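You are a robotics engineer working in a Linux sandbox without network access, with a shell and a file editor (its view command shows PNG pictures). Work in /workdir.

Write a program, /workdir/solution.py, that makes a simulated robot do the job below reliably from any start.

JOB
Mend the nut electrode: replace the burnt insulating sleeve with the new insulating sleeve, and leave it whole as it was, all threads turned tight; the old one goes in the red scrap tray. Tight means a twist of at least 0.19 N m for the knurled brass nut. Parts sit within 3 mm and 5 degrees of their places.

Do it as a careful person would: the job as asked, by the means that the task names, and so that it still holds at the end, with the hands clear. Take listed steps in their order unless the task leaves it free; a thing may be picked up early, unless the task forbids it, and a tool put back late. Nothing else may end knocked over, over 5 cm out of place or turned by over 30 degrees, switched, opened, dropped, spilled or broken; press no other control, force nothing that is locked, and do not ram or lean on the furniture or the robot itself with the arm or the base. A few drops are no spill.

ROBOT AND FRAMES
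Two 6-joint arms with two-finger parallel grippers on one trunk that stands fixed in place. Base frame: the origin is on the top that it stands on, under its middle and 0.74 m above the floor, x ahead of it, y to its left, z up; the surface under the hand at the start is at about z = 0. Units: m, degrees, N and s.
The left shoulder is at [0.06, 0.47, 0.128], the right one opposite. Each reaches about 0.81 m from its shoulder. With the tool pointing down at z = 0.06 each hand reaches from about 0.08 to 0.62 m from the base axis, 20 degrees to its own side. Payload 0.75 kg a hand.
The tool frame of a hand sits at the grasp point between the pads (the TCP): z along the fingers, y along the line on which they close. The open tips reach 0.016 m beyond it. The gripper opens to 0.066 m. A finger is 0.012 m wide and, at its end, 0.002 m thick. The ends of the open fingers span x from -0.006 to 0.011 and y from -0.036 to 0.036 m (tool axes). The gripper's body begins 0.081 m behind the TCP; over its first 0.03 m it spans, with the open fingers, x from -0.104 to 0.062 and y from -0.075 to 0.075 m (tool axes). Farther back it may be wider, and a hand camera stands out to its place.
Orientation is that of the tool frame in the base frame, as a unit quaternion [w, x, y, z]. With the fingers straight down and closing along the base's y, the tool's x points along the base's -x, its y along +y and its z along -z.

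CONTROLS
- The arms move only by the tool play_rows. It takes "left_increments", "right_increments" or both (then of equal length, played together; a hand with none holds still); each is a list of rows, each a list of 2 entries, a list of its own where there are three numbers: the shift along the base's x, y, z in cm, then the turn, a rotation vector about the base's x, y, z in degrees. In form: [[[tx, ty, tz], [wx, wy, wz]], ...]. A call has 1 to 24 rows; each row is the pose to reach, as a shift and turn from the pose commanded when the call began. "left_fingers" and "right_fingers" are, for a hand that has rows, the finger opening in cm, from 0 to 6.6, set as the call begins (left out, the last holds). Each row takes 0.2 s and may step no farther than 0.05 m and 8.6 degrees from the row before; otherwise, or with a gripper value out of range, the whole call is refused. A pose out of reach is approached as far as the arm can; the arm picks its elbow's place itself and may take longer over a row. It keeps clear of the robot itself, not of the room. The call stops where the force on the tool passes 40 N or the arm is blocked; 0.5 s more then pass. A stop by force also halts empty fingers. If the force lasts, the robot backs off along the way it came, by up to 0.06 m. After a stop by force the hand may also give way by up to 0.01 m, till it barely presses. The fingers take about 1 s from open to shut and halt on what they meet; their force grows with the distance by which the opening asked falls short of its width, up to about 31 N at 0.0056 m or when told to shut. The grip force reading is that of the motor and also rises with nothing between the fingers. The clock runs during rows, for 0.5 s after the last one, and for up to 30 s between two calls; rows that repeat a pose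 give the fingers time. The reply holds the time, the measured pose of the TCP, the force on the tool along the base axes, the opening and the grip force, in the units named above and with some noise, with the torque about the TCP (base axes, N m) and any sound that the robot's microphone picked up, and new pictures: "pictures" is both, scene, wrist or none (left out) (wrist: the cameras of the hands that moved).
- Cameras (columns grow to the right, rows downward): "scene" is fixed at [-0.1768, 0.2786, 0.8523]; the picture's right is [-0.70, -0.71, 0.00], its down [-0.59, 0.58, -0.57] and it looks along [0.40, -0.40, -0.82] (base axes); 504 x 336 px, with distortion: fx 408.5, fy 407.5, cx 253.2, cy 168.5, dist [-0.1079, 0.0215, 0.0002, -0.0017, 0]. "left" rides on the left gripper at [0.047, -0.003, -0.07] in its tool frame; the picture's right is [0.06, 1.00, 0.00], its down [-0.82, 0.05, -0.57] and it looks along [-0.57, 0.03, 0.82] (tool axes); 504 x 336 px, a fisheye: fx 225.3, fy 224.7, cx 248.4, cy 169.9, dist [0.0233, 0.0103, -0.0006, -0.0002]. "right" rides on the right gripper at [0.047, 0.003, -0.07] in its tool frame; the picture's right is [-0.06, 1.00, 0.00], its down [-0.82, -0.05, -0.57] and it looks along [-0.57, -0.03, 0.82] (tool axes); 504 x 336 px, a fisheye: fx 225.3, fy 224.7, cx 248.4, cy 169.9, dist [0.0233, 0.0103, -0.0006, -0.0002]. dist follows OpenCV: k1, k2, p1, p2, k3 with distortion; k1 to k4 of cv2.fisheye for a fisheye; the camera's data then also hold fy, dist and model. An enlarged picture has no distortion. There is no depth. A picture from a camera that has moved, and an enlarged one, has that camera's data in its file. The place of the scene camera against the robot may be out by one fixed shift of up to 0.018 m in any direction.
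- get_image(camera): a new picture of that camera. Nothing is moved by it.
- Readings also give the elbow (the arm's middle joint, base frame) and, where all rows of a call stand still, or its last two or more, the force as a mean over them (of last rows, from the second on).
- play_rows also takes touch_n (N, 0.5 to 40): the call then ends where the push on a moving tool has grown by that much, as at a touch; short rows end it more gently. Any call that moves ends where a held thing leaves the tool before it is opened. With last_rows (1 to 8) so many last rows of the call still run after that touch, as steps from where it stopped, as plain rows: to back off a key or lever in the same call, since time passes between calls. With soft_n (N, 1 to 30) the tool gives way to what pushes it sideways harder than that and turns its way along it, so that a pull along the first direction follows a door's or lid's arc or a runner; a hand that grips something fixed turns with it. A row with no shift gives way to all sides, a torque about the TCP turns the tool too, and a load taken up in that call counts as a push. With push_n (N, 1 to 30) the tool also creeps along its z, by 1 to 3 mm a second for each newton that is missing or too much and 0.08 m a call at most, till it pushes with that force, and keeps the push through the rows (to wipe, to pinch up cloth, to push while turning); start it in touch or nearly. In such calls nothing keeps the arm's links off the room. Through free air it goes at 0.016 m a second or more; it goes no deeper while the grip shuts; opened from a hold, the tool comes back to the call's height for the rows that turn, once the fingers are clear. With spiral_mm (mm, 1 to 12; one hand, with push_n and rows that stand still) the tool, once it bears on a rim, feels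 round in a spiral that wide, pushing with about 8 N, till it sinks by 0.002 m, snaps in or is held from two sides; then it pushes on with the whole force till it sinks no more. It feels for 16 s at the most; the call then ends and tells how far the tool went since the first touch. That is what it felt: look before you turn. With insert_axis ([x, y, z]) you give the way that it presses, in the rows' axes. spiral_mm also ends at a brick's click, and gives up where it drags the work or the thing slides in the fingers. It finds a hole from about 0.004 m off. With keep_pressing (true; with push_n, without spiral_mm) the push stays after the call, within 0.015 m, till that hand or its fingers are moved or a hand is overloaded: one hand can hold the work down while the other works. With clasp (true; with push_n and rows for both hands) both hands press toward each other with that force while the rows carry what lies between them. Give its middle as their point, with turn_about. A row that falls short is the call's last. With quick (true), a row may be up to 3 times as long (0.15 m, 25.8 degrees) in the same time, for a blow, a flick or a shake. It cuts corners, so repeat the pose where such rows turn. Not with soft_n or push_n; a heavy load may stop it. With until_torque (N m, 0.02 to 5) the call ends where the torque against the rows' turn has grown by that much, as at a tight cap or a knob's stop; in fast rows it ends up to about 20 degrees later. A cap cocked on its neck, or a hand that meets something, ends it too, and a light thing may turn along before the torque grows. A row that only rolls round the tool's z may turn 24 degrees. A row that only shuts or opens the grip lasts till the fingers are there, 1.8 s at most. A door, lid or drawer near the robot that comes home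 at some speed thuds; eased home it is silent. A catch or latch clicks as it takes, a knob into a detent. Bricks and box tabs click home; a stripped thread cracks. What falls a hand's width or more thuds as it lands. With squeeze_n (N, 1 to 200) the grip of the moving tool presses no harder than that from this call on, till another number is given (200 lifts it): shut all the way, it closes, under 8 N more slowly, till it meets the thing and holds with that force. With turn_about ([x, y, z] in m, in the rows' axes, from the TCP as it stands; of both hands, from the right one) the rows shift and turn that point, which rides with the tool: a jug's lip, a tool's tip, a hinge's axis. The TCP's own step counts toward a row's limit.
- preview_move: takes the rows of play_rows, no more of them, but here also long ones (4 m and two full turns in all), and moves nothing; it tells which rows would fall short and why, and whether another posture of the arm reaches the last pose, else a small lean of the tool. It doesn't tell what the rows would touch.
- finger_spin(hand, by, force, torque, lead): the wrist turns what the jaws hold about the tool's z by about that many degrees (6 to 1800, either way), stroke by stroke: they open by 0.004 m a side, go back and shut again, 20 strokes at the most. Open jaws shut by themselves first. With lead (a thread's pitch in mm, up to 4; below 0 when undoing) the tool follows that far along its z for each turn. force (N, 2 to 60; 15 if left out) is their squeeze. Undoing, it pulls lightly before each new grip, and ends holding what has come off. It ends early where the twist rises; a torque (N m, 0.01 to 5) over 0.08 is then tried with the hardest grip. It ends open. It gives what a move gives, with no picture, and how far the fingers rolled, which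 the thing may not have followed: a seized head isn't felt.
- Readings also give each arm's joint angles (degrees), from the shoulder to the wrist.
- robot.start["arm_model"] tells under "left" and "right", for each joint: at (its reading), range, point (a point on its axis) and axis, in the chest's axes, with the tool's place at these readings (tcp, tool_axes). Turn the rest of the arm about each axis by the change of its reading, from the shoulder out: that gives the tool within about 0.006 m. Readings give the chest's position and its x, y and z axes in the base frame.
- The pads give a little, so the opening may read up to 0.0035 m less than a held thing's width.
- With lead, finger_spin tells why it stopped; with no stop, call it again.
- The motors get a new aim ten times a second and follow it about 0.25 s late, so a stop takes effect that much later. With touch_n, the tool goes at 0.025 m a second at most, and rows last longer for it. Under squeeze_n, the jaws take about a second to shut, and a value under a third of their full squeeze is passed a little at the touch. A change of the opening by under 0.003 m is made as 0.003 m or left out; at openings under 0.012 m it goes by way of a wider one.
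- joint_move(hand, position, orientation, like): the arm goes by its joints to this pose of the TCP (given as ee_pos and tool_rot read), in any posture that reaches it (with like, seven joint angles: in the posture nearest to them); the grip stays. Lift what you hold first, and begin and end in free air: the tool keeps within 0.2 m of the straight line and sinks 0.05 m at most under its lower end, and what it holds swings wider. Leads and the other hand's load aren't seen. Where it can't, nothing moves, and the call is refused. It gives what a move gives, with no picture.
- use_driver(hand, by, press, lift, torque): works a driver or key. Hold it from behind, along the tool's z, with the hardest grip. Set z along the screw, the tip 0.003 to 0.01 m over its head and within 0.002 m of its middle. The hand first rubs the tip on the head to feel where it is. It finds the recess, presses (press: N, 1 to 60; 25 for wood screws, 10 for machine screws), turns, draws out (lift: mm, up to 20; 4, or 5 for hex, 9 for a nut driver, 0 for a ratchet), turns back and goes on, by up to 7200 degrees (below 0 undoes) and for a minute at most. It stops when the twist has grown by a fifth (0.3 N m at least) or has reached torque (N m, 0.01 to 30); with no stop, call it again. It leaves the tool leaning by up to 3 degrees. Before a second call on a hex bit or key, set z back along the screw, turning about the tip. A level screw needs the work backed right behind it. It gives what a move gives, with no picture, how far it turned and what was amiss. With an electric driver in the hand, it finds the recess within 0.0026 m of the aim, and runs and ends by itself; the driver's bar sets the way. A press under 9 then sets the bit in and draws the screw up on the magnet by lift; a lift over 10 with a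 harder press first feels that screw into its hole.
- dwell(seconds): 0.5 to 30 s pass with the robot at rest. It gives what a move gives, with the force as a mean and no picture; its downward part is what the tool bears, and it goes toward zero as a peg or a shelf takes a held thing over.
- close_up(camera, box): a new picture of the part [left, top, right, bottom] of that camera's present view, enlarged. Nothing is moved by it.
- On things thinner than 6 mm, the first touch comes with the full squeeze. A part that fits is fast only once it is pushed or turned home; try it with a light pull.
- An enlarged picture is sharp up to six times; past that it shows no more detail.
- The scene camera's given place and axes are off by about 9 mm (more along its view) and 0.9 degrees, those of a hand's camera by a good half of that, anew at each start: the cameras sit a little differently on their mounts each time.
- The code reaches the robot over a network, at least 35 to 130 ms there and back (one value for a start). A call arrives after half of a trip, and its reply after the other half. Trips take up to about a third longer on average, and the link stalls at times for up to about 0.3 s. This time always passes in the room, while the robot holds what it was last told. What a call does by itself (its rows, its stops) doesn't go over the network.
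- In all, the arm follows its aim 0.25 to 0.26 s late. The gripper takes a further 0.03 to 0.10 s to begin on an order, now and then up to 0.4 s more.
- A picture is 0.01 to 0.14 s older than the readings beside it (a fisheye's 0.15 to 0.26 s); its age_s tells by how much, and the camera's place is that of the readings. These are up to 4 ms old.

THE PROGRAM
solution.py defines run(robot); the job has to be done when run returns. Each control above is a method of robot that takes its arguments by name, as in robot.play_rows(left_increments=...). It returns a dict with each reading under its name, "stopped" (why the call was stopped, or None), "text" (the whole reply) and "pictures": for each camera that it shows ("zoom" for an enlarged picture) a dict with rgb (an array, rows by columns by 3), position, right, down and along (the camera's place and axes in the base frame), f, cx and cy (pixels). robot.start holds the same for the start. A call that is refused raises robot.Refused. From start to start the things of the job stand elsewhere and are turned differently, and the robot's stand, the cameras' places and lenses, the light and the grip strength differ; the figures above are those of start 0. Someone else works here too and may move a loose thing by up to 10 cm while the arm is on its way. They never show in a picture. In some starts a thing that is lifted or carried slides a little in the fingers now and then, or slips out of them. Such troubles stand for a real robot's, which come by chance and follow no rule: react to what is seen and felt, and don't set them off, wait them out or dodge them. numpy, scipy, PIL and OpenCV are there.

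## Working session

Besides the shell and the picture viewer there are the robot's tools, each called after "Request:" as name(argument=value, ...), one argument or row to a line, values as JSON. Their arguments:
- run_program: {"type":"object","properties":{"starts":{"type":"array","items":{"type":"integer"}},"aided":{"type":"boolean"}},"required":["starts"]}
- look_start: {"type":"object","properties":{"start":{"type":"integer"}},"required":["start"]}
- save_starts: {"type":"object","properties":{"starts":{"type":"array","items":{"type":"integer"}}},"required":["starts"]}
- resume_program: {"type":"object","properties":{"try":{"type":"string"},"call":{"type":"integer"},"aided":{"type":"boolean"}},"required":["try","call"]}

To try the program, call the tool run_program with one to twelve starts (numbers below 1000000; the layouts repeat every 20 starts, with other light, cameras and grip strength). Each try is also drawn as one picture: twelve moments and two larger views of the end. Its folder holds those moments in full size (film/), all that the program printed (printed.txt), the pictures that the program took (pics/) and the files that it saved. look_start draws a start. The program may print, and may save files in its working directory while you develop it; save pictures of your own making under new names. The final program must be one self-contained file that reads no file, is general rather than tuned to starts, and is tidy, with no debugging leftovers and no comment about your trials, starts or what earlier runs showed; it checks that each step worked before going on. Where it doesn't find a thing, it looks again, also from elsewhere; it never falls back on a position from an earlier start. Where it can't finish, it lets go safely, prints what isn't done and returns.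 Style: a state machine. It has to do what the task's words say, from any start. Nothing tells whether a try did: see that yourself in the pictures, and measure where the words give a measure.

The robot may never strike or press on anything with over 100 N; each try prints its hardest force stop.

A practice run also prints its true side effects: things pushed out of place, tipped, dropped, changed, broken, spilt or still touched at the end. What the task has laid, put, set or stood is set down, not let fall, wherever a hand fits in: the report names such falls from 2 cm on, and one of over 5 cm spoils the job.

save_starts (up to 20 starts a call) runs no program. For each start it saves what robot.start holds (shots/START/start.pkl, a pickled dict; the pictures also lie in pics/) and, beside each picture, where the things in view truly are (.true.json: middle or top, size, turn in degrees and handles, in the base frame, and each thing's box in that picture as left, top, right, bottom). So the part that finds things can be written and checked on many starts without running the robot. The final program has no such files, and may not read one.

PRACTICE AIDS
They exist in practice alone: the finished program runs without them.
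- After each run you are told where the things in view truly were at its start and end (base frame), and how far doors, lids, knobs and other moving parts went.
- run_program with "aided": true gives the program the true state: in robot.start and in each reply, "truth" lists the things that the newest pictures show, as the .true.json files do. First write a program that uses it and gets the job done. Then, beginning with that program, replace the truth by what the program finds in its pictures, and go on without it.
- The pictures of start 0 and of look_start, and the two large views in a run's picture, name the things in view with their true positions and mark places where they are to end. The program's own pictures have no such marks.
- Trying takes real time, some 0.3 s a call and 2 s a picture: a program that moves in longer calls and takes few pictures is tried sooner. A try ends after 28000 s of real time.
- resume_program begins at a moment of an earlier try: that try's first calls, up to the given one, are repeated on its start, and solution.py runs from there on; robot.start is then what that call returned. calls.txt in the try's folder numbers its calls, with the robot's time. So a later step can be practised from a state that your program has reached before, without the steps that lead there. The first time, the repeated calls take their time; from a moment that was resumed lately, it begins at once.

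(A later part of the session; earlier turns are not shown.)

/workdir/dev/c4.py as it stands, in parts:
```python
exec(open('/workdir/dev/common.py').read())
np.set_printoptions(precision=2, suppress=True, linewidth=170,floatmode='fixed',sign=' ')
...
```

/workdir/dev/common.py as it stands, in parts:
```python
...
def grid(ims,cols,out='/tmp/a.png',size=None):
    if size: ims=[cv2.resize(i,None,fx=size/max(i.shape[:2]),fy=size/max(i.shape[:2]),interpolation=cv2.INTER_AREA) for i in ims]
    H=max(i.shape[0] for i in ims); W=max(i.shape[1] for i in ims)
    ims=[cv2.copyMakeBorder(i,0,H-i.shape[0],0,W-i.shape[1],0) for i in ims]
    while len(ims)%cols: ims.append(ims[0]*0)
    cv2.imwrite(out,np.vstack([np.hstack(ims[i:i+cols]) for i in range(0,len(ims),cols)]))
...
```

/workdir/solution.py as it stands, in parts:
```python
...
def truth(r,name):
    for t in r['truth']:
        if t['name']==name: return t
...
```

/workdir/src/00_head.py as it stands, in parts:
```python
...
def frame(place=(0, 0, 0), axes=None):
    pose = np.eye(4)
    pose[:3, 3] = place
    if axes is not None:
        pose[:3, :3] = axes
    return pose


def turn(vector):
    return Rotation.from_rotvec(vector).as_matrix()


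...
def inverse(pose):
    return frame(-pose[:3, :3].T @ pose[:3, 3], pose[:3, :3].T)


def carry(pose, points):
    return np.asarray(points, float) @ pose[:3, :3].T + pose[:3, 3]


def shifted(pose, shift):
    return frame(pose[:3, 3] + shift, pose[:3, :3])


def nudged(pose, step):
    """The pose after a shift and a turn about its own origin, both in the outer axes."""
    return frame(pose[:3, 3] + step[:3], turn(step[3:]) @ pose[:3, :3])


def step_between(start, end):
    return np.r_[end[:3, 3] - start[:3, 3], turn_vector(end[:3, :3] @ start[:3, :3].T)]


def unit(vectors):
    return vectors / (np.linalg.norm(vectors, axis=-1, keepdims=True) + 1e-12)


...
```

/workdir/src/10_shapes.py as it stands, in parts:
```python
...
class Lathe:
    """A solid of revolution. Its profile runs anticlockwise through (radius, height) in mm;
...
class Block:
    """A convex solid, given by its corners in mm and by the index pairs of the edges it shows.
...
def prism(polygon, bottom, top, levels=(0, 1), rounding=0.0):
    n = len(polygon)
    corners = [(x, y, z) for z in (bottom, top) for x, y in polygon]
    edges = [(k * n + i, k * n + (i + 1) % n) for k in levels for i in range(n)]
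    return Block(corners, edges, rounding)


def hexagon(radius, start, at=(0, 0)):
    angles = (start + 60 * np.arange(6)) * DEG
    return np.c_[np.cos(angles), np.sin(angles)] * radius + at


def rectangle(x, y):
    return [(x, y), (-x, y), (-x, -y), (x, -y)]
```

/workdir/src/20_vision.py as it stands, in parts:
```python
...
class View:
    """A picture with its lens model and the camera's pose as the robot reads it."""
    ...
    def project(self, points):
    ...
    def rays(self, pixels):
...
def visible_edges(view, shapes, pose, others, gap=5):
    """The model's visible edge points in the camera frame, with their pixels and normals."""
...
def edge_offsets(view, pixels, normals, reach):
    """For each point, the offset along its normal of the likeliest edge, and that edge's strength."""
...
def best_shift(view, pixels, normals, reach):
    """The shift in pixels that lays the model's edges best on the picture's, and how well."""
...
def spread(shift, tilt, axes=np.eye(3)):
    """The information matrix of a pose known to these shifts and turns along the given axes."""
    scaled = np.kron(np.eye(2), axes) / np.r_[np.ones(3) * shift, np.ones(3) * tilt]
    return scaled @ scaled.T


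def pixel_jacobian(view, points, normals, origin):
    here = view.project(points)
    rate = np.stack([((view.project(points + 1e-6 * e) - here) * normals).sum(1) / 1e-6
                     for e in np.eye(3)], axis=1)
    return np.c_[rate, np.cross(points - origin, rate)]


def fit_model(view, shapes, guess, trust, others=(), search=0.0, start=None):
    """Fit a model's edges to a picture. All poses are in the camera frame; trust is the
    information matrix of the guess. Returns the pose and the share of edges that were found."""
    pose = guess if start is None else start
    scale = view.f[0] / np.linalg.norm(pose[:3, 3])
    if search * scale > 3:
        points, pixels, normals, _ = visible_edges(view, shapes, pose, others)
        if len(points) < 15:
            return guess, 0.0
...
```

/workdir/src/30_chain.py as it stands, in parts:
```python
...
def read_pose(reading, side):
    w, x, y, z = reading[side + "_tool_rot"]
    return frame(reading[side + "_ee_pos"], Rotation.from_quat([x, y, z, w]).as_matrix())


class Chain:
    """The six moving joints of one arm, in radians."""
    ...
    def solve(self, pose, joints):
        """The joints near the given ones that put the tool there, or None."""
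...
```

```bash
cd /workdir; python3 - <<'EOF'
s=open('src/20_vision.py').read()
a=s.index('def fit_model(')
s=s[:a]+'''class Fit:
    """A fitted pose, the share of the model's edges that were found, and what they tell of it."""

    def __init__(self, pose, support=0.0, information=np.zeros((6, 6))):
        self.pose, self.support, self.information = pose, support, information


def fit_model(view, shapes, guess, trust, others=(), search=0.0, start=None):
    """Fit a model's edges to a picture. All poses are in the camera frame; trust is the
    information matrix of the guess, and others are the solids that may hide the model."""
    pose = guess if start is None else start
    scale = view.f[0] / np.linalg.norm(pose[:3, 3])
    if search * scale > 3:
        points, pixels, normals, _ = visible_edges(view, shapes, pose, others)
        if len(points) < 15:
            return Fit(guess)
        shift, _ = best_shift(view, pixels, normals, search * scale)
        middle = points.mean(0)
        ray = view.rays(view.project(middle) + shift)[0]
        pose = shifted(pose, ray * np.linalg.norm(middle) - middle)
    for reach in (10, 7, 5, 4, 3, 2.5, 2, 2):
        points, pixels, normals, _ = visible_edges(view, shapes, pose, others)
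        if len(points) < 15:
            return Fit(guess)
        offsets, strength = edge_offsets(view, pixels, normals, reach)
        jacobian = pixel_jacobian(view, points, normals, pose[:3, 3])
        clear = strength ** 2 / (strength ** 2 + 0.04 ** 2) / (0.5 * reach) ** 2
        pull = trust @ step_between(pose, guess)
        step = np.zeros(6)
        for _ in range(4):
            weights = clear / (1 + ((offsets - jacobian @ step) / (0.35 * reach)) ** 2) ** 2
            information = jacobian.T * weights @ jacobian
            step = np.linalg.solve(information + trust, jacobian.T * weights @ offsets + pull)
        pose = nudged(pose, step)
    found = (np.abs(offsets - jacobian @ step) < 1.2) & (strength > 0.015)
    return Fit(pose, float(found.mean()), information)

'''
open('src/20_vision.py','w').write(s)
EOF
cat > src/15_models.py <<'EOF'

# ---------------------------------------------------------------- the things of the job (mm)

def base_shapes():
    shapes = [prism(rectangle(42.4, 57.5), 2.5, 10.3, rounding=2.5),
              prism(hexagon(25.9, 0), 12, 25.4, levels=(1,)),
              Lathe([(0, 25.4), (19, 25.4), (19, 50), (0, 50)])]
    for at in rectangle(34, 49):
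        shapes += [Lathe([(0, 12), (4.73, 12, 0), (4.73, 14.9), (4, 15.4, 0), (0, 15.4)], at),
                   prism(hexagon(2.26, 0, at), 14.4, 15.42, levels=(1,))]
    return shapes


def finger_shapes(opening):
    corners = np.array([(8.7, 0, 16.4), (-1.2, 0, 16.4), (8.7, 1.5, 16.4), (15.3, 20.7, -22),
                        (-15.3, 3.9, -22), (15.3, 3.9, -22), (-1.2, 1.5, 16.4), (-15.3, 19, -22)])
    corners[:, 1] += opening / MM / 2
    return [Block(corners * [1, side, 1], [(0, 1), (0, 2), (2, 3), (1, 4)]) for side in (1, -1)]


BASE = base_shapes()
RING = [Lathe([(15, 0), (26.1, 1.5), (26.1, 12.3), (25.3, 13, 0), (15, 13.3)])]
HEAD = [Lathe([(5.6, 0), (13.5, 0), (13.5, 33.1), (12.5, 34.1, 0), (5.6, 34.1)])]
PIN = [Lathe([(0, 0), (4.55, 0), (4.55, 49, 0), (2, 56), (0, 56)])]

EOF
cat > src/40_arm.py <<'EOF'

# ---------------------------------------------------------------- arms

SIDES = ("left", "right")


class Trouble(Exception):
    """A step did not work."""


def pointing_down(place, yaw):
    """The tool pose with the fingers down and the hand camera looking along this heading."""
    return frame(place, turn(UP * yaw) @ np.diag([-1.0, 1.0, -1.0]))


def heading(tool):
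    return np.arctan2(-tool[1, 0], -tool[0, 0])


class Calibration:
    """A Kalman filter for each arm's joint offsets and camera mount and the electrode's place."""

    def __init__(self):
        arm = np.r_[np.array([1, 0.7, 0.7, 3, 3, 3]) * DEG, [4 * MM] * 3, [0.4 * DEG] * 3]
        self.state = np.zeros(27)
        self.covariance = np.diag(np.r_[arm, arm, 0.03, 0.03, 20 * DEG] ** 2)

    @property
    def electrode(self):
        return frame(np.r_[self.state[24:26], 0], turn(UP * self.state[26]))

    def linearise(self, predict):
        """The pose that predict() gives, and its Jacobian by the state."""
        pose, state, columns = predict(), self.state, []
        for nudge in np.eye(len(state)) * 1e-6:
            self.state = state + nudge
            columns.append(step_between(pose, predict()) / 1e-6)
        self.state = state
        return pose, np.array(columns).T

    def update(self, predict, fit):
        floor = np.linalg.inv(spread(0.1 * MM, 0.04 * DEG))
        noise = np.linalg.inv(fit.information / 9 + spread(0.1, 1)) + floor
        before = self.state
        for _ in range(3):
            pose, jacobian = self.linearise(predict)
            gain = self.covariance @ jacobian.T @ np.linalg.inv(
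                jacobian @ self.covariance @ jacobian.T + noise)
            self.state = before + gain @ (step_between(pose, fit.pose) + jacobian @ (self.state - before))
        self.covariance = self.covariance - gain @ jacobian @ self.covariance


class Arm:
    """One arm, moved in true coordinates, with its joints' friction allowed for."""

    def __init__(self, robot, side, calibration):
        self.robot, self.side, self.calibration = robot, side, calibration
        self.slot = 12 * SIDES.index(side)
        self.chain = Chain(robot.start, side)
        self.lens = View(robot.start["pictures"][side])
        self.given_mount = inverse(read_pose(robot.start, side)) @ self.lens.pose
        self.joints = self.chain.zero
        self.take(robot.start)
        self.aim = self.joints
        self.friction = np.array([0.3, 0.8, 0.7, 0.1, 0.1, 0.35]) * DEG
        self.sag = np.zeros(6)

    def take(self, reply):
        self.reply = reply
        near = np.array(reply[self.side + "_joint angles"])[self.chain.moving] * DEG
        joints = self.chain.solve(read_pose(reply, self.side), near)
        self.joints = near if joints is None else joints
        self.opening = reply[self.side + "_gripper_width"]

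    @property
    def offsets(self):
        return self.calibration.state[self.slot:self.slot + 6]

    @property
    def mount(self):
        error = self.calibration.state[self.slot + 6:self.slot + 12]
        return self.given_mount @ frame(error[:3], turn(error[3:]))

    @property
    def tool(self):
        return self.chain.pose(self.joints + self.offsets)

    @property
    def camera(self):
        return self.tool @ self.mount

    def joints_for(self, pose, near=None):
        """The joint readings that truly put the tool there, or None if it is out of reach."""
        joints = self.chain.solve(pose, (self.joints if near is None else near) + self.offsets)
        if joints is None:
            return None
        joints = joints - self.offsets
        spare = np.array([3, 3, 10, 3, 2, 3]) * DEG
        low, high = self.chain.limits.T
        return joints if (joints > low + spare).all() and (joints < high - spare).all() else None

    def play(self, aims, fingers=None, **options):
        """Command these joint aims, one to a row. Returns why the robot stopped, or None."""
        for first in range(0, len(aims), 24):
            part = aims[first:first + 24]
            origin = self.chain.pose(self.aim)
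            steps = [step_between(origin, self.chain.pose(aim)) for aim in part]
            options[self.side + "_increments"] = [[(s[:3] * 100).tolist(), (s[3:] / DEG).tolist()]
                                                  for s in steps]
            if fingers is not None:
                options[self.side + "_fingers"] = fingers * 100
            reply = self.robot.play_rows(**options)
            self.take(reply)
            self.aim = part[-1]
            if reply["stopped"] or "out of reach" in reply["text"]:
                self.aim = self.joints
                return reply["stopped"] or "out of reach"
        return None

    def anchor(self):
        """Make the commanded pose a known one. In free air only."""
        pose = self.chain.pose(self.joints)
        x, y, z, w = Rotation.from_matrix(pose[:3, :3]).as_quat()
        self.aim = self.joints
        self.take(self.robot.joint_move(hand=self.side, position=pose[:3, 3].tolist(),
                                        orientation=[w, x, y, z]))

    def move(self, goal, pace=0.025, rest=1, **options):
        """Go straight to a tool pose, at so many metres a row."""
        start = self.tool
        step = step_between(start, goal)
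        count = int(1 + max(np.linalg.norm(step[:3]) / pace, np.linalg.norm(step[3:]) / (5.5 * DEG)))
        shares = np.arange(1, count + 1) / count
        shares = shares - 0.3 * np.sin(2 * np.pi * shares) / (2 * np.pi)
        joints, held, lag, aims = self.joints, self.joints, self.aim - self.joints, []
        for share in shares:
            joints = self.joints_for(nudged(start, step * share), joints)
            if joints is None:
                raise Trouble(f"the {self.side} hand can't reach {goal[:3, 3].round(3)}")
            moving = np.abs(joints - held) > 0.05 * DEG
            lag = np.where(moving, self.sag + self.friction * np.sign(joints - held), lag)
            held = np.where(moving, joints, held)
            aims.append(joints + lag)
        return self.play(aims + aims[-1:] * rest, **options)

    def grip(self, opening, **options):
        return self.play([self.aim] * 3, opening, **options)

    def zoom(self, points, margin=6):
        """An enlarged picture from the hand camera that holds these points."""
        pixels = self.lens.project(carry(inverse(self.camera), points))
        low = np.clip(pixels.min(0) - margin, 0, self.lens.size - 40)
        high = np.clip(pixels.max(0) + margin, low + 40, self.lens.size)
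        reply = self.robot.close_up(camera=self.side, box=[int(v) for v in np.r_[low, high]])
        return View(reply["pictures"]["zoom"])

    def fingers_seen(self):
        return finger_shapes(self.opening), inverse(self.mount)

EOF
cat > dev/logger.py <<'EOF'

import pickle, time, traceback
np.set_printoptions(precision=2, suppress=True, linewidth=170)
LOG=[]
class Logged:
    def __init__(s,robot):
        s._r=robot; s.start=robot.start; s.Refused=robot.Refused; s.note={}; s.arms={}; s.truth={}
        LOG.append(('start',{},robot.start,{})); s.see(robot.start)
    def see(s,r):
        for t in r.get('truth',[]): s.truth[t['name']]=t
    def __getattr__(s,name):
        f=getattr(s._r,name)
        def g(**k):
            pre={h:dict(camera=a.camera,tool=a.tool,mount=a.mount,joints=a.joints,aim=a.aim,opening=a.opening) for h,a in s.arms.items()}
            r=f(**k); s.see(r)
            LOG.append((name,k,r,dict(pre,note=dict(s.note),E=s.arms['left'].calibration.electrode if s.arms else None)))
            return r
        return g
def extra(r): return [l for l in r['text'].split('\n') if not any(l.startswith(a) for a in ('time','left_','right_','chest','left joints','right joints','stops so','hardest'))]
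def mmdeg(v): return np.r_[v[:3]*1000,v[3:]/DEG]
def run(robot):
    robot=Logged(robot); t0=time.time()
    try: experiment(robot)
    except Exception: traceback.print_exc(file=__import__('sys').stdout)
    pickle.dump(LOG,open('log.pkl','wb')); print('real time',round(time.time()-t0))
EOF
cat > dev/e3.py <<'EOF'
def box_pts(c,hx,hy,z0,z1): return [np.r_[c[:2],0]+[a*hx,b*hy,z] for a in(-1,1) for b in (-1,1) for z in (z0,z1)]
def see_fingers(arm):
    v=arm.zoom(carry(arm.tool,[[x,y*(arm.opening/2+0.012),z] for x,z in((0.01,0.018),(-0.01,-0.005)) for y in(-1,1)]),14)
    sh,g=arm.fingers_seen()
    f=max((fit_model(v,sh,g,spread(5*MM,0.4*DEG),search=0.012,start=shifted(g,unit(g[:3,3])*d*MM)) for d in (-6,-3,0,3,6)),key=lambda f:f.support)
    arm.calibration.update(lambda:inverse(arm.mount),f)
    print('fingers',f.support,mmdeg(step_between(g,f.pose)))
def see_base(arm,top,search=0.004,hide=()):
    cal=arm.calibration; E=cal.electrode
    v=arm.zoom(box_pts(E[:3,3],0.047,0.062,0,0.012)+box_pts(E[:3,3],0.02,0.02,0.07,0.11),6+search*1000)
    pred=lambda:inverse(arm.camera)@cal.electrode
    g=pred(); oth=[arm.fingers_seen()]
    f=fit_model(v,BASE,g,spread(0.01,2*DEG),oth+[(s,g@frame([0,0,z])) for s,z in top],search=search)
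    f=fit_model(v,BASE,g,spread(0.01,2*DEG),oth+[(s,f.pose@frame([0,0,z])) for s,z in top],start=f.pose)
    print('base',round(f.support,2),mmdeg(step_between(g,f.pose)))
    if f.support>0.6:
        cal.covariance[arm.slot:arm.slot+6,arm.slot:arm.slot+6]+=np.eye(6)*(0.02*DEG)**2
        cal.update(pred,f)
def settle(arm,goal,n=3,**k):
    for i in range(n):
        arm.move(goal,**k); e=mmdeg(step_between(goal,arm.tool))
        print('  err',e,'lag',(arm.aim-arm.joints)/DEG)
        if np.abs(e[:2]).max()<0.6 and abs(e[2])<1.5: break
def experiment(robot):
    cal=Calibration(); L,R=[Arm(robot,s,cal) for s in SIDES]; robot.arms={'left':L,'right':R}
    cal.state[24:26]=robot.truth['copper head']['centre'][:2]
    for a in (L,R):
        a.anchor(); print(extra(a.reply),(a.aim-a.joints)/DEG)
    R.move(pointing_down([0.28,-0.2,0.25],45*DEG))
    TOP=[(RING,0.080),(HEAD,0.070),(PIN,0.068)]
    E=lambda z,yaw=-67,d=(0,0):pointing_down(cal.electrode[:3,3]+[d[0],d[1],z],yaw*DEG)
    L.move(E(0.19,0),fingers=0.04); see_fingers(L)
    see_base(L,TOP,0.015)
    L.move(E(0.17,-90),fingers=0.066); see_base(L,TOP,0.008)
    L.move(E(0.15,-30)); see_base(L,TOP)
    print(cal.state[:6]/DEG,mmdeg(cal.state[6:12]),cal.state[24:]*[1000,1000,57])
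    def G(z,yaw=-67,d=(0,0)): return E(z,yaw,d)@frame([-0.0035,0,0])
    settle(L,G(0.125)); see_base(L,TOP)
    settle(L,G(0.0995),pace=0.005)
    robot.note={'ring':'pre'}; see_base(L,TOP)
    L.grip(0.0); L.grip(0.0); print(L.opening,L.reply['left_finger_force'],extra(L.reply))
    L.move(G(0.16),pace=0.006); robot.note={'ring':'held'}
    L.zoom(carry(L.tool,box_pts([0,0],0.03,0.035,0.0,0.02))); print(robot.truth['white spatter ring'])
    L.move(G(0.16,d=(-0.09,0.09)))
    L.move(G(0.03,d=(-0.09,0.09)))
    L.move(G(0.0185,d=(-0.09,0.09)),pace=0.003); print(mmdeg(step_between(G(0.0185,d=(-0.09,0.09)),L.tool)))
    L.grip(0.066); L.move(G(0.06,d=(-0.09,0.09))); robot.note={'ring':'parked'}
    L.zoom(box_pts(cal.electrode[:3,3]+[-0.09,0.09,0],0.03,0.03,0,0.013)); print(robot.truth['white spatter ring'])
    L.move(G(0.16,d=(-0.09,0.09)));L.move(G(0.15))
    TOP=[([Lathe([(0,0),(22,0),(22,20),(0,20)])],0.060),(HEAD,0.070),(PIN,0.068)]
    robot.note={'state':'nut'}; see_base(L,TOP)
    settle(L,G(0.11),pace=0.01); see_base(L,TOP)
    L.zoom(box_pts(cal.electrode[:3,3],0.024,0.024,0.05,0.11))
    settle(L,G(0.082),pace=0.005)
    L.zoom(box_pts(cal.electrode[:3,3],0.024,0.024,0.05,0.11))
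    print('calls',len(LOG)-1)
    for i in range(3):
        r=robot.finger_spin(hand='left',by=-360,force=20,lead=-2.0); L.take(r); print(r['text'] if i==0 else extra(r),r['stopped'],L.opening,L.tool[:3,3]*1000)
        L.zoom(box_pts(cal.electrode[:3,3],0.024,0.024,0.05,0.11)); print(robot.truth['knurled brass nut'])
        if L.opening<0.046: break
EOF
cat > mk.sh <<'EOF'
#!/bin/sh
cd /workdir; cat src/*.py "$@" dev/logger.py > solution.py; python3 -m py_compile solution.py; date
EOF
chmod +x mk.sh; ./mk.sh dev/e3.py
```

```text
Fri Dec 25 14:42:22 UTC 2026
```

Request:
run_program(
  starts=[0],
  aided=true,
)

```text
start 0: the program ran to its end; ended at 149 s after 44 calls; force stops 0; side effects: none; picture: runs/005_start0/film.png
truly, at the start (base frame, m): new insulating sleeve middle [0.189, 0.099, 0.019], turned -161.0 degrees; black guide pin middle [0.25, 0.02, 0.096], turned -90.0 degrees; copper head middle [0.25, 0.02, 0.087], turned -90.0 degrees; white spatter ring middle [0.25, 0.02, 0.087], turned -90.0 degrees; knurled brass nut middle [0.25, 0.02, 0.07], turned -90.0 degrees; scrap top [0.162, -0.273, 0.004], turned -72.0 degrees; leaflet middle [0.476, 0.051, 0.133], turned -93.0 degrees; pin holder middle [0.27, 0.16, 0.011], turned -90.0 degrees; red scrap tray middle [0.162, -0.273, 0.015], turned -72.0 degrees
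truly, at the end (base frame, m): new insulating sleeve middle [0.189, 0.099, 0.019], turned -161.0 degrees; black guide pin middle [0.249, 0.02, 0.096], turned -89.0 degrees; copper head middle [0.249, 0.02, 0.087], turned -90.0 degrees; white spatter ring middle [0.158, 0.115, 0.007], turned -90.0 degrees; knurled brass nut middle [0.25, 0.02, 0.07], turned -89.0 degrees; scrap top [0.162, -0.273, 0.004], turned -72.0 degrees; pin holder middle [0.27, 0.16, 0.011], turned -90.0 degrees; leaflet middle [0.476, 0.051, 0.133], turned -93.0 degrees; red scrap tray middle [0.162, -0.273, 0.015], turned -72.0 degrees
7  0.43  0.09] lag [ 0.38 -1.01 -1.1  -0.09  0.02 -0.32]
base 0.96 [-0.15 -0.03 -0.26  0.03  0.03  0.07]
0.0507 30.7 []
{'name': 'white spatter ring', 'centre': [0.251, 0.019, 0.14], 'size': [0.052, 0.052, 0.013], 'yaw': -90.0, 'tilt': 1, 'foot_top_z': [0.133, 0.147]}
[-2.55  6.51 -1.38  1.65  0.45 -0.44]
{'name': 'white spatter ring', 'centre': [0.158, 0.115, 0.007], 'size': [0.052, 0.052, 0.013], 'yaw': -90.0, 'tilt': 0, 'foot_top_z': [0.0, 0.013]}
base 0.97 [ 0.16 -0.18 -0.04  0.16  0.09  0.04]
  err [-3.36  3.53 -5.89  0.96  0.39  0.  ] lag [-0.51 -0.83 -0.4   0.09 -0.01 -0.55]
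  err [-2.06  1.82 -2.27  0.64  0.32 -0.13] lag [-0.42 -0.92 -1.    0.03 -0.22 -0.33]
  err [-0.56  0.73 -0.09  0.3  -0.02 -0.2 ] lag [-0.38 -0.82 -0.69  0.03 -0.36 -0.22]
base 0.96 [ 0.15  0.15  0.05  0.01 -0.01  0.06]
  err [ -2.06   4.56 -14.86   1.72   0.65  -0.01] lag [-0.34 -0.32 -0.35  0.13  0.22 -0.38]
  err [ -0.56   2.33 -11.01   1.29   0.64  -0.14] lag [-0.25 -1.94 -0.93  0.02  0.03 -0.12]
  err [  0.15   0.84 -10.31   0.92   0.47  -0.14] lag [ 0.39 -1.94 -0.78 -0.2   0.1   0.61]
calls 40
time: 91.2
left_ee_pos: [0.2605, 0.0098, 0.0558]
left_tool_rot: [0.021, 0.392, 0.92, 0.021]
left_wrist_force: [0.3, -1.6, 0.1]
left_mean force: [0.27, -1.31, 0.01]
left_torque: [0.06, -0.02, -0.01]
left_gripper_width: 0.066
left_finger_force: 0.1
left_joint angles: [67.8, 33.5, 0.0, 73.9, -3.6, 72.6, 22.7]
left_elbow: [0.1411, 0.2698, 0.345]
right_ee_pos: [0.2765, -0.2019, 0.2447]
right_tool_rot: [-0.01, -0.388, 0.921, -0.006]
right_wrist_force: [-0.1, 0.9, 0.7]
right_mean force: [0.23, 0.29, 0.12]
right_torque: [0.01, 0.0, -0.05]
right_gripper_width: 0.066
right_finger_force: 0.1
right_joint angles: [51.1, -1.9, 0.0, 89.1, 0.0, 94.1, 5.3]
right_elbow: [0.091, -0.432, 0.43]
chest position: [-0.0001, -0.0001, 0.1281]
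chest axes: [[1.0, 0.0, 0.0], [0.0, 1.0, 0.0], [0.0, 0.0, 1.0]]
fingers rolled: -18.0
strokes: 2
stopped: it turns too hard, or the strokes slip, at about 1.25 N m it turns too hard, or the strokes slip, at about 1.25 N m 0.066 [250.56   4.59  57.03]
{'name': 'knurled brass nut', 'centre': [0.25, 0.02, 0.07], 'size': [0.044, 0.044, 0.02], 'yaw': -90.0, 'tilt': 0, 'foot_top_z': [0.06, 0.08]}
['fingers rolled: -42.0', 'strokes: 2', 'stopped: the grip shut on nothing'] the grip shut on nothing 0.0 [285.69   1.75  52.58]
{'name': 'knurled brass nut', 'centre': [0.25, 0.02, 0.07], 'size': [0.044, 0.044, 0.02], 'yaw': -89.0, 'tilt': 0, 'foot_top_z': [0.06, 0.08]}
real time 105
```

```bash
cd /workdir; head -24 runs/005_start0/printed.txt; tail -22 runs/005_start0/calls.txt | tr '\n' ';'; cat > dev/show.py <<'EOF'
exec(open('/workdir/dev/common.py').read())
run=sys.argv[1]; L=pickle.load(open(f'/workdir/runs/{run}/log.pkl','rb'))
a,b=int(sys.argv[2]),int(sys.argv[3]); size=int(sys.argv[4]) if len(sys.argv)>4 else 378
ims=[]
for i,(n,k,r,c) in enumerate(L):
    if a<=i<=b and i>0:
        for nm,p in r.get('pictures',{}).items():
            im=p['rgb'][:,:,::-1].copy(); cv2.putText(im,str(i),(5,25),0,0.9,(0,255,255),2); ims.append(im)
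grid(ims,max(1,1512//size),size=size)
EOF
python3 dev/show.py 005_start0 11 50
```

```text
[] [ 0.09 -0.26 -0.19 -0.04  0.13  0.08]
[] [ 0.09 -0.25 -0.22 -0.12  0.08  0.05]
fingers 1.0 [ 1.56 -0.94 -2.53 -0.23 -0.26  0.58]
base 1.0 [ 2.73  9.6   8.09 -2.83  2.06  0.  ]
base 0.95 [0.94 0.27 0.5  0.02 0.61 0.62]
base 0.97 [-0.31  0.44 -0.07 -0.06  0.16  0.01]
[-0.05 -0.19  0.05  3.37 -0.33 -3.01] [-1.53  0.97  2.52  0.    0.03 -0.53] [243.72  12.03  -2.05]
  err [ -2.18   3.15 -15.68   1.98   0.78   0.01] lag [ 0.2  -0.51 -0.16  0.11 -0.07 -0.47]
  err [ -0.67   2.74 -13.28   1.6    0.6   -0.09] lag [-0.27 -1.91 -1.42  0.15  0.06 -0.23]
  err [ -0.86   1.92 -11.72   1.3    0.79   0.06] lag [-0.18 -1.85 -1.21 -0.09  0.16  0.41]
base 0.96 [-0.17 -0.39  0.25 -0.03  0.09  0.09]
  err [ 0.15  3.78 -5.6   0.92  0.34 -0.06] lag [ 0.47 -1.04  0.   -0.07 -0.15  0.57]
  err [ 0.35  1.81 -4.71  0.49  0.07  0.1 ] lag [ 0.37 -1.04 -1.22  0.05  0.13  0.29]
  err [-0.76  2.09 -3.85  0.57  0.43  0.09] lag [ 0.38 -1.01 -1.1  -0.09  0.02 -0.32]
base 0.96 [-0.15 -0.03 -0.26  0.03  0.03  0.07]
0.0507 30.7 []
{'name': 'white spatter ring', 'centre': [0.251, 0.019, 0.14], 'size': [0.052, 0.052, 0.013], 'yaw': -90.0, 'tilt': 1, 'foot_top_z': [0.133, 0.147]}
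[-2.55  6.51 -1.38  1.65  0.45 -0.44]
{'name': 'white spatter ring', 'centre': [0.158, 0.115, 0.007], 'size': [0.052, 0.052, 0.013], 'yaw': -90.0, 'tilt': 0, 'foot_top_z': [0.0, 0.013]}
base 0.97 [ 0.16 -0.18 -0.04  0.16  0.09  0.04]
  err [-3.36  3.53 -5.89  0.96  0.39  0.  ] lag [-0.51 -0.83 -0.4   0.09 -0.01 -0.55]
  err [-2.06  1.82 -2.27  0.64  0.32 -0.13] lag [-0.42 -0.92 -1.    0.03 -0.22 -0.33]
  err [-0.56  0.73 -0.09  0.3  -0.02 -0.2 ] lag [-0.38 -0.82 -0.69  0.03 -0.36 -0.22]
base 0.96 [ 0.15  0.15  0.05  0.01 -0.01  0.06]
23 33.2 s play_rows;24 35.1 s play_rows;25 36.6 s play_rows;26 38.1 s play_rows;27 39.3 s play_rows;28 39.5 s close_up;29 41.3 s play_rows;30 43.4 s play_rows;31 43.6 s close_up;32 45.2 s play_rows;33 46.4 s play_rows;34 47.5 s play_rows;35 47.6 s close_up;36 47.9 s close_up;37 50.0 s play_rows;38 51.7 s play_rows;39 53.1 s play_rows;40 53.3 s close_up;41 91.2 s finger_spin;42 91.3 s close_up;43 148.7 s finger_spin;44 148.8 s close_up;
```

View /tmp/a.png

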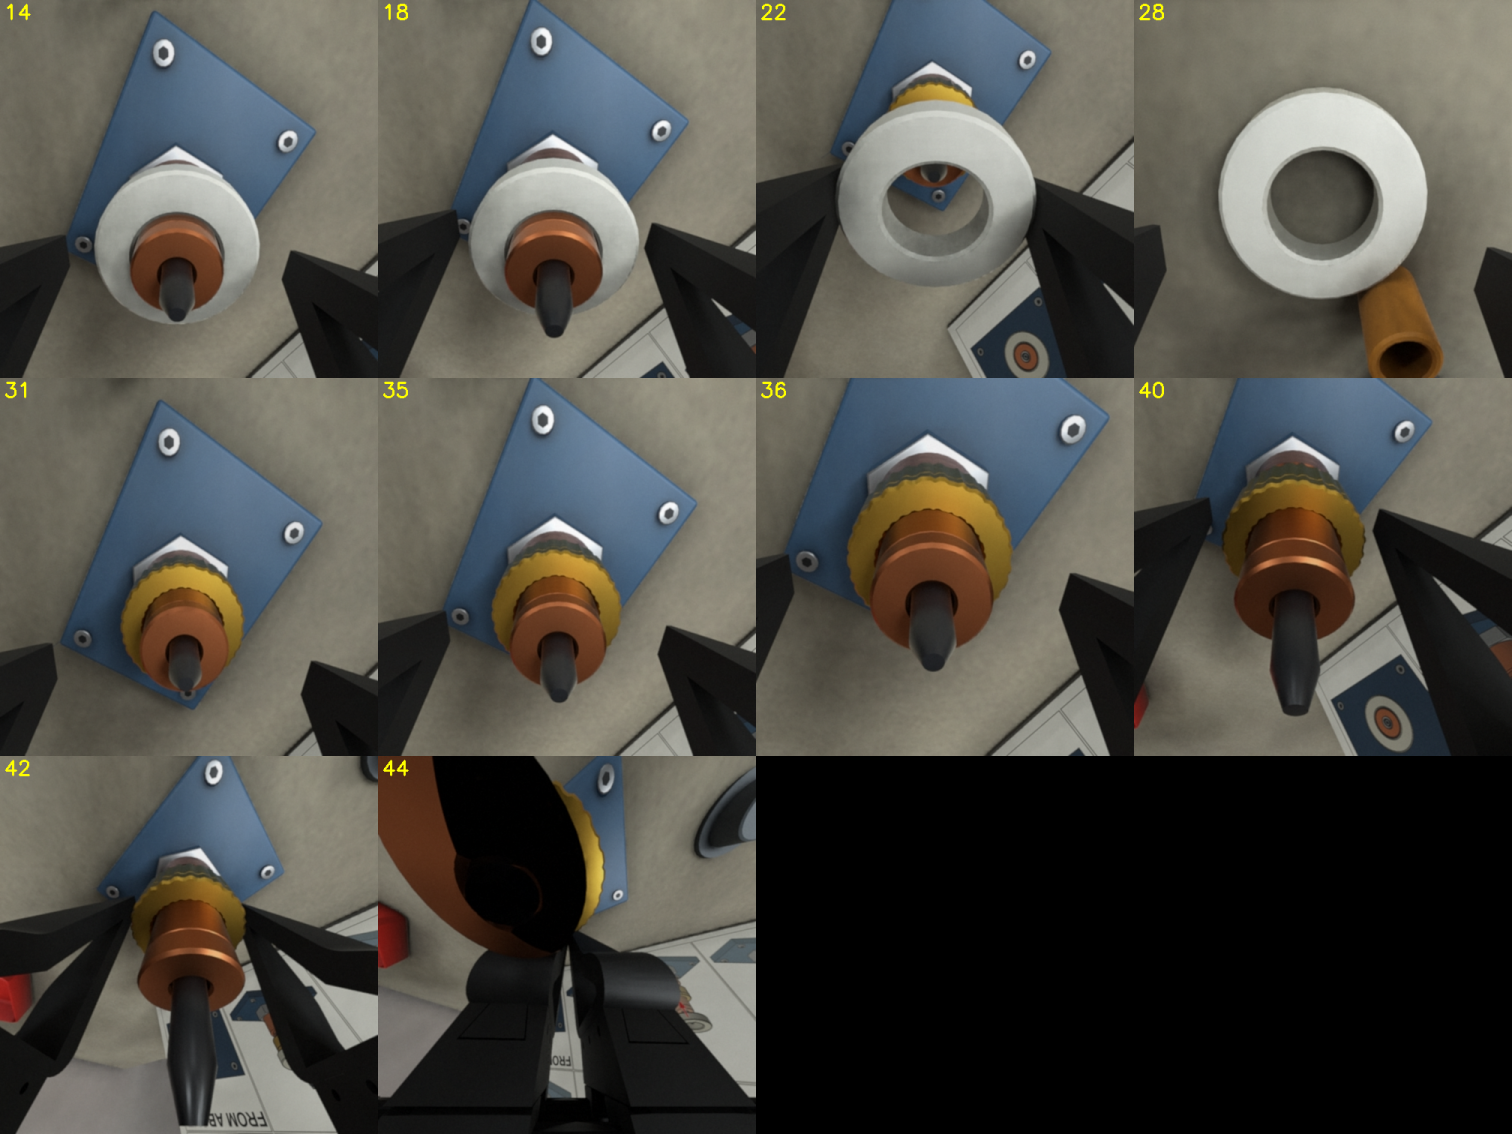

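```bash
cd /workdir; cat > dev/e4.py <<'EOF'
def experiment(robot):
    cal=Calibration(); L,R=[Arm(robot,s,cal) for s in SIDES]; robot.arms={'left':L,'right':R}
    for a in (L,R):
        a.anchor(); a.friction=np.zeros(6)
    R.move(pointing_down([0.28,-0.25,0.25],45*DEG))
    for p in ([0.2,0.0,0.19],[0.15,0.2,0.15]):
        q=L.joints_for(pointing_down(p,-67*DEG))
        def to(q,n=4,rest=1):
            a=L.aim; j0=L.joints
            L.play([a+(q-a)*(i+1)/n for i in range(n)]+[q]*rest)
            return (L.joints-j0)/DEG,(L.aim-L.joints)/DEG
        print(p,*to(q,20))
        for sg in ([1,1,-1,1,1,1],[1,-1,-1,-1,1,1]):
          for n in (2,10):
            for s in (1,0,-1,0):
                print(n,s,*to(q+s*np.array(sg)*3*DEG,n))
        robot.dwell(seconds=3); L.take(LOG[-1][2]); print('dwell',(L.aim-L.joints)/DEG)
        if p[1]>0.1: break
        for j in range(6):
            out=[]
            for d in list(range(1,9))+list(range(7,-9,-1)):
                qq=q.copy(); qq[j]+=d*(0.3 if j in(1,2) else 0.15)*DEG
                to(qq,1,0); out.append((L.joints-q)/DEG)
            out=np.array(out); print('joint',j,out[:,j],'others move',np.ptp(out,axis=0))
            to(q,1)
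EOF
./mk.sh dev/e4.py
```

```text
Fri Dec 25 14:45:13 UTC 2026
```

Request:
run_program(
  starts=[0,2],
)

```text
start 0: the program ran to its end; ended at 221 s after 189 calls; force stops 0; side effects: none; picture: runs/006_start0/film.png
truly, at the start (base frame, m): new insulating sleeve middle [0.189, 0.099, 0.019], turned -161.0 degrees; black guide pin middle [0.25, 0.02, 0.096], turned -90.0 degrees; copper head middle [0.25, 0.02, 0.087], turned -90.0 degrees; white spatter ring middle [0.25, 0.02, 0.087], turned -90.0 degrees; knurled brass nut middle [0.25, 0.02, 0.07], turned -90.0 degrees; scrap top [0.162, -0.273, 0.004], turned -72.0 degrees; leaflet middle [0.476, 0.051, 0.133], turned -93.0 degrees; pin holder middle [0.27, 0.16, 0.011], turned -90.0 degrees; red scrap tray middle [0.162, -0.273, 0.015], turned -72.0 degrees
truly, at the end (base frame, m): new insulating sleeve middle [0.189, 0.099, 0.019], turned -161.0 degrees; black guide pin middle [0.25, 0.02, 0.096], turned -90.0 degrees; copper head middle [0.25, 0.02, 0.087], turned -90.0 degrees; white spatter ring middle [0.25, 0.02, 0.087], turned -90.0 degrees; knurled brass nut middle [0.25, 0.02, 0.07], turned -90.0 degrees; scrap top [0.162, -0.273, 0.004], turned -72.0 degrees; pin holder middle [0.27, 0.16, 0.011], turned -90.0 degrees; red scrap tray middle [0.162, -0.273, 0.015], turned -72.0 degrees; leaflet middle [0.476, 0.051, 0.133], turned -93.0 degrees
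46 -0.65 -0.84] others move [1.59 0.59 0.29 0.36 0.51 0.27]
joint 1 [ 1.48  1.38  1.43  1.62  2.01  2.06  2.54  2.67  2.66  2.61  2.62  2.68  2.61  2.5   2.07  1.87  1.5   1.06  0.85  0.63 -0.01  0.1  -0.17 -0.23] others move [0.12 2.91 0.85 0.24 0.8  0.12]
joint 2 [ 0.4   0.8   0.97  0.93  1.44  2.07  2.27  2.96  2.93  2.9   2.79  2.88  1.98  1.82  1.32  1.04  0.7   0.28 -0.29 -0.2  -0.32 -0.62 -0.88 -1.05] others move [0.12 0.2  4.01 0.3  0.75 0.2 ]
joint 3 [-0.08 -0.08 -0.08  0.31  0.39  0.55  0.55  0.87  1.09  0.86  0.86  0.86  0.86  0.14  0.12  0.12 -0.04 -0.04 -0.29 -0.45 -0.45 -0.61 -0.86 -1.03] others move [0.07 0.17 0.56 2.12 0.36 0.2 ]
joint 4 [ 0.3   0.38  0.64  0.57  0.3   0.3   0.78  0.76  0.74  0.73  0.73  0.49  0.49  0.45  0.48  0.72  0.35 -0.04 -0.06 -0.42 -0.45 -0.96 -0.87 -0.85] others move [0.07 0.21 0.68 0.14 1.74 0.19]
joint 5 [ 0.08  0.08  0.08  0.25  0.67  0.68  0.69  0.69  0.69  0.62  0.59  0.59  0.59  0.42  0.44  0.44  0.44  0.44 -0.27 -0.28 -0.28 -0.28 -0.28 -0.87] others move [0.07 0.16 0.52 0.31 0.75 1.56]
[0.15, 0.2, 0.15] [ -1.3  -39.41  59.68  -0.1  -20.36  -1.14] [-0.56 -0.83 -0.1   0.04 -0.13 -0.41]
2 1 [ 2.53  1.93 -1.79  2.73  2.63  2.73] [-0.09  0.24 -1.31  0.31  0.24 -0.14]
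2 0 [-2.54 -1.79  1.73 -2.63 -2.78 -2.76] [-0.55 -0.97 -0.04 -0.05  0.02 -0.38]
2 -1 [-3.12 -3.1   3.01 -2.93 -2.75 -3.03] [-0.43 -0.87 -0.05 -0.13 -0.23 -0.34]
2 0 [ 2.44  1.93 -1.72  2.58  2.6   2.71] [ 0.13  0.21 -1.33  0.29  0.18 -0.05]
10 1 [ 2.81  3.35 -3.48  3.19  3.29  2.89] [ 0.32 -0.14 -0.85  0.1  -0.11  0.06]
10 0 [-2.24 -2.17  2.24 -2.84 -3.19 -2.51] [-0.44 -0.98 -0.09 -0.05  0.08 -0.43]
10 -1 [-2.5  -3.21  2.96 -3.19 -2.69 -2.4 ] [-0.94 -0.77 -0.05  0.13 -0.23 -1.03]
10 0 [ 2.15  2.04 -1.7   3.01  2.57  2.11] [-0.1   0.19 -1.35  0.12  0.2  -0.13]
2 1 [ 3.25 -1.78 -3.4  -2.82  3.4   3.39] [-0.35 -1.03 -0.94 -0.06 -0.2  -0.52]
2 0 [-2.65  2.04  2.05  2.74 -2.96 -3.08] [-0.7  -0.06  0.    0.2  -0.24 -0.44]
2 -1 [-3.43  3.04  3.09  3.22 -3.24 -3.33] [-0.27 -0.11 -0.09 -0.02 -0.   -0.12]
2 0 [ 2.25 -2.09 -2.02 -2.85  2.81  2.45] [ 0.48 -1.02 -1.07 -0.17  0.19  0.44]
10 1 [ 3.1  -3.12 -3.15 -3.    3.28  3.36] [ 0.39 -0.89 -0.92 -0.17 -0.09  0.08]
10 0 [-1.94  2.05  2.34  2.65 -3.15 -2.2 ] [-0.67  0.06 -0.26  0.19  0.06 -0.72]
10 -1 [-3.22  3.22  2.83  3.05 -3.03 -3.38] [-0.45 -0.16 -0.09  0.14  0.09 -0.34]
10 0 [ 2.25 -2.   -2.36 -2.71  3.26  2.4 ] [ 0.31 -1.17 -0.72 -0.15 -0.17  0.25]
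dwell [ 0.26 -1.05 -0.61 -0.18 -0.24  0.21]
real time 129

start 2: the program ran to its end; ended at 205 s after 189 calls; force stops 0; side effects: none; picture: runs/006_start2/film.png
truly, at the start (base frame, m): new insulating sleeve middle [0.059, 0.12, 0.019], turned 69.0 degrees; black guide pin middle [0.25, 0.02, 0.096], turned -90.0 degrees; copper head middle [0.25, 0.02, 0.087], turned -90.0 degrees; white spatter ring middle [0.25, 0.02, 0.087], turned -90.0 degrees; knurled brass nut middle [0.25, 0.02, 0.07], turned -90.0 degrees; scrap top [0.106, -0.243, 0.004], turned -81.0 degrees; pin holder middle [0.27, 0.16, 0.011], turned -90.0 degrees; leaflet middle [0.461, 0.01, 0.133], turned -88.0 degrees; red scrap tray middle [0.106, -0.243, 0.015], turned -81.0 degrees
truly, at the end (base frame, m): new insulating sleeve middle [0.059, 0.12, 0.019], turned 69.0 degrees; black guide pin middle [0.25, 0.02, 0.096], turned -90.0 degrees; copper head middle [0.25, 0.02, 0.087], turned -90.0 degrees; white spatter ring middle [0.25, 0.02, 0.087], turned -90.0 degrees; knurled brass nut middle [0.25, 0.02, 0.07], turned -90.0 degrees; scrap top [0.106, -0.243, 0.004], turned -81.0 degrees; pin holder middle [0.27, 0.16, 0.011], turned -90.0 degrees; red scrap tray middle [0.106, -0.243, 0.015], turned -81.0 degrees; leaflet middle [0.461, 0.01, 0.133], turned -88.0 degrees
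64 -0.71 -0.93] others move [1.68 0.35 0.56 0.18 0.44 0.28]
joint 1 [ 1.48  1.5   1.57  1.51  1.9   2.09  2.49  2.73  2.88  2.81  2.81  2.74  2.83  2.75  2.23  1.99  1.79  1.29  1.15  0.46  0.47  0.03 -0.11 -0.6 ] others move [0.26 3.48 0.34 0.35 0.76 0.21]
joint 2 [ 0.76  0.72  1.34  1.62  1.68  2.04  2.29  2.48  2.45  2.41  2.07  2.08  1.88  1.76  1.3   0.71  0.73  0.28 -0.3  -0.31 -0.92 -0.96 -1.05 -1.09] others move [0.11 0.41 3.57 0.14 0.65 0.26]
joint 3 [-0.09 -0.1   0.15  0.13  0.8   0.8   0.71  0.71  0.71  0.72  0.72  0.72  0.39  0.39  0.39 -0.03 -0.28 -0.28 -0.28 -0.28 -0.5  -0.5  -1.16 -1.16] others move [0.09 0.24 0.53 1.96 0.57 0.13]
joint 4 [ 0.17  0.06  0.06  0.68  0.68  0.48  1.    0.99  0.99  1.    1.01  1.05  0.32  0.32  0.29  0.31 -0.32 -0.32 -0.34 -0.34 -0.33 -0.79 -0.83 -0.85] others move [0.08 0.25 0.56 0.22 1.9  0.07]
joint 5 [ 0.11  0.13  0.26  0.26  0.26  0.26  0.27  1.36  1.36  1.12  1.13  0.96  0.96  0.86  0.59  0.59  0.01 -0.04 -0.3  -0.33 -0.33 -0.58 -0.58 -0.73] others move [0.1  0.13 0.2  0.29 0.49 2.09]
[0.15, 0.2, 0.15] [ -1.55 -39.34  59.67   0.06 -20.4   -1.28] [-0.3  -0.93 -0.01  0.04 -0.11 -0.15]
2 1 [ 2.64  2.33 -2.14  2.7   2.91  2.94] [ 0.06 -0.27 -0.87  0.34 -0.01 -0.09]
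2 0 [-2.61 -2.26  2.09 -2.53 -2.91 -2.8 ] [-0.33 -1.01  0.04 -0.13 -0.11 -0.29]
2 -1 [-3.11 -3.09  3.22 -2.8  -3.2  -3.37] [-0.22 -0.92 -0.18 -0.33  0.1   0.08]
2 0 [ 2.61  2.11 -2.08  2.38  2.92  2.83] [ 0.17 -0.02 -1.1   0.29  0.18  0.25]
10 1 [ 2.87  3.08 -3.2   3.03  3.26  3.24] [ 0.3  -0.11 -0.9   0.27 -0.08  0.  ]
10 0 [-2.24 -1.98  2.02 -2.55 -2.8  -2.91] [-0.46 -1.12  0.07 -0.18 -0.28 -0.09]
10 -1 [-2.98 -3.09  3.02 -2.99 -3.01 -2.63] [-0.47 -1.04  0.06 -0.19 -0.26 -0.46]
10 0 [ 2.16  2.05 -1.92  2.83  2.78  2.26] [ 0.37 -0.09 -1.02 -0.02 -0.04  0.28]
2 1 [ 2.97 -2.23 -2.84 -2.68  2.68  3.16] [ 0.4  -0.86 -1.18 -0.34  0.28  0.12]
2 0 [-2.06  2.21  1.87  2.28 -2.55 -2.39] [-0.54 -0.07 -0.05  0.37 -0.16 -0.49]
2 -1 [-3.24  2.97  3.03  3.15 -3.22 -3.26] [-0.3  -0.04 -0.08  0.22  0.05 -0.23]
2 0 [ 2.39 -2.11 -2.13 -2.68  2.98  2.52] [ 0.32 -0.94 -0.95 -0.1   0.07  0.25]
10 1 [ 3.   -2.92 -3.07 -2.95  3.24  2.83] [ 0.31 -1.02 -0.88 -0.16 -0.17  0.42]
10 0 [-2.28  2.2   2.07  2.88 -2.92 -2.34] [-0.41 -0.22  0.06 -0.04 -0.25 -0.24]
10 -1 [-2.97  2.75  3.24  2.75 -3.33 -3.13] [-0.44  0.03 -0.18  0.22  0.08 -0.11]
10 0 [ 2.19 -1.93 -2.29 -2.63  3.21  2.72] [ 0.38 -1.04 -0.89 -0.16 -0.13  0.17]
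dwell [ 0.37 -1.   -0.77 -0.18 -0.14  0.17]
real time 118
```

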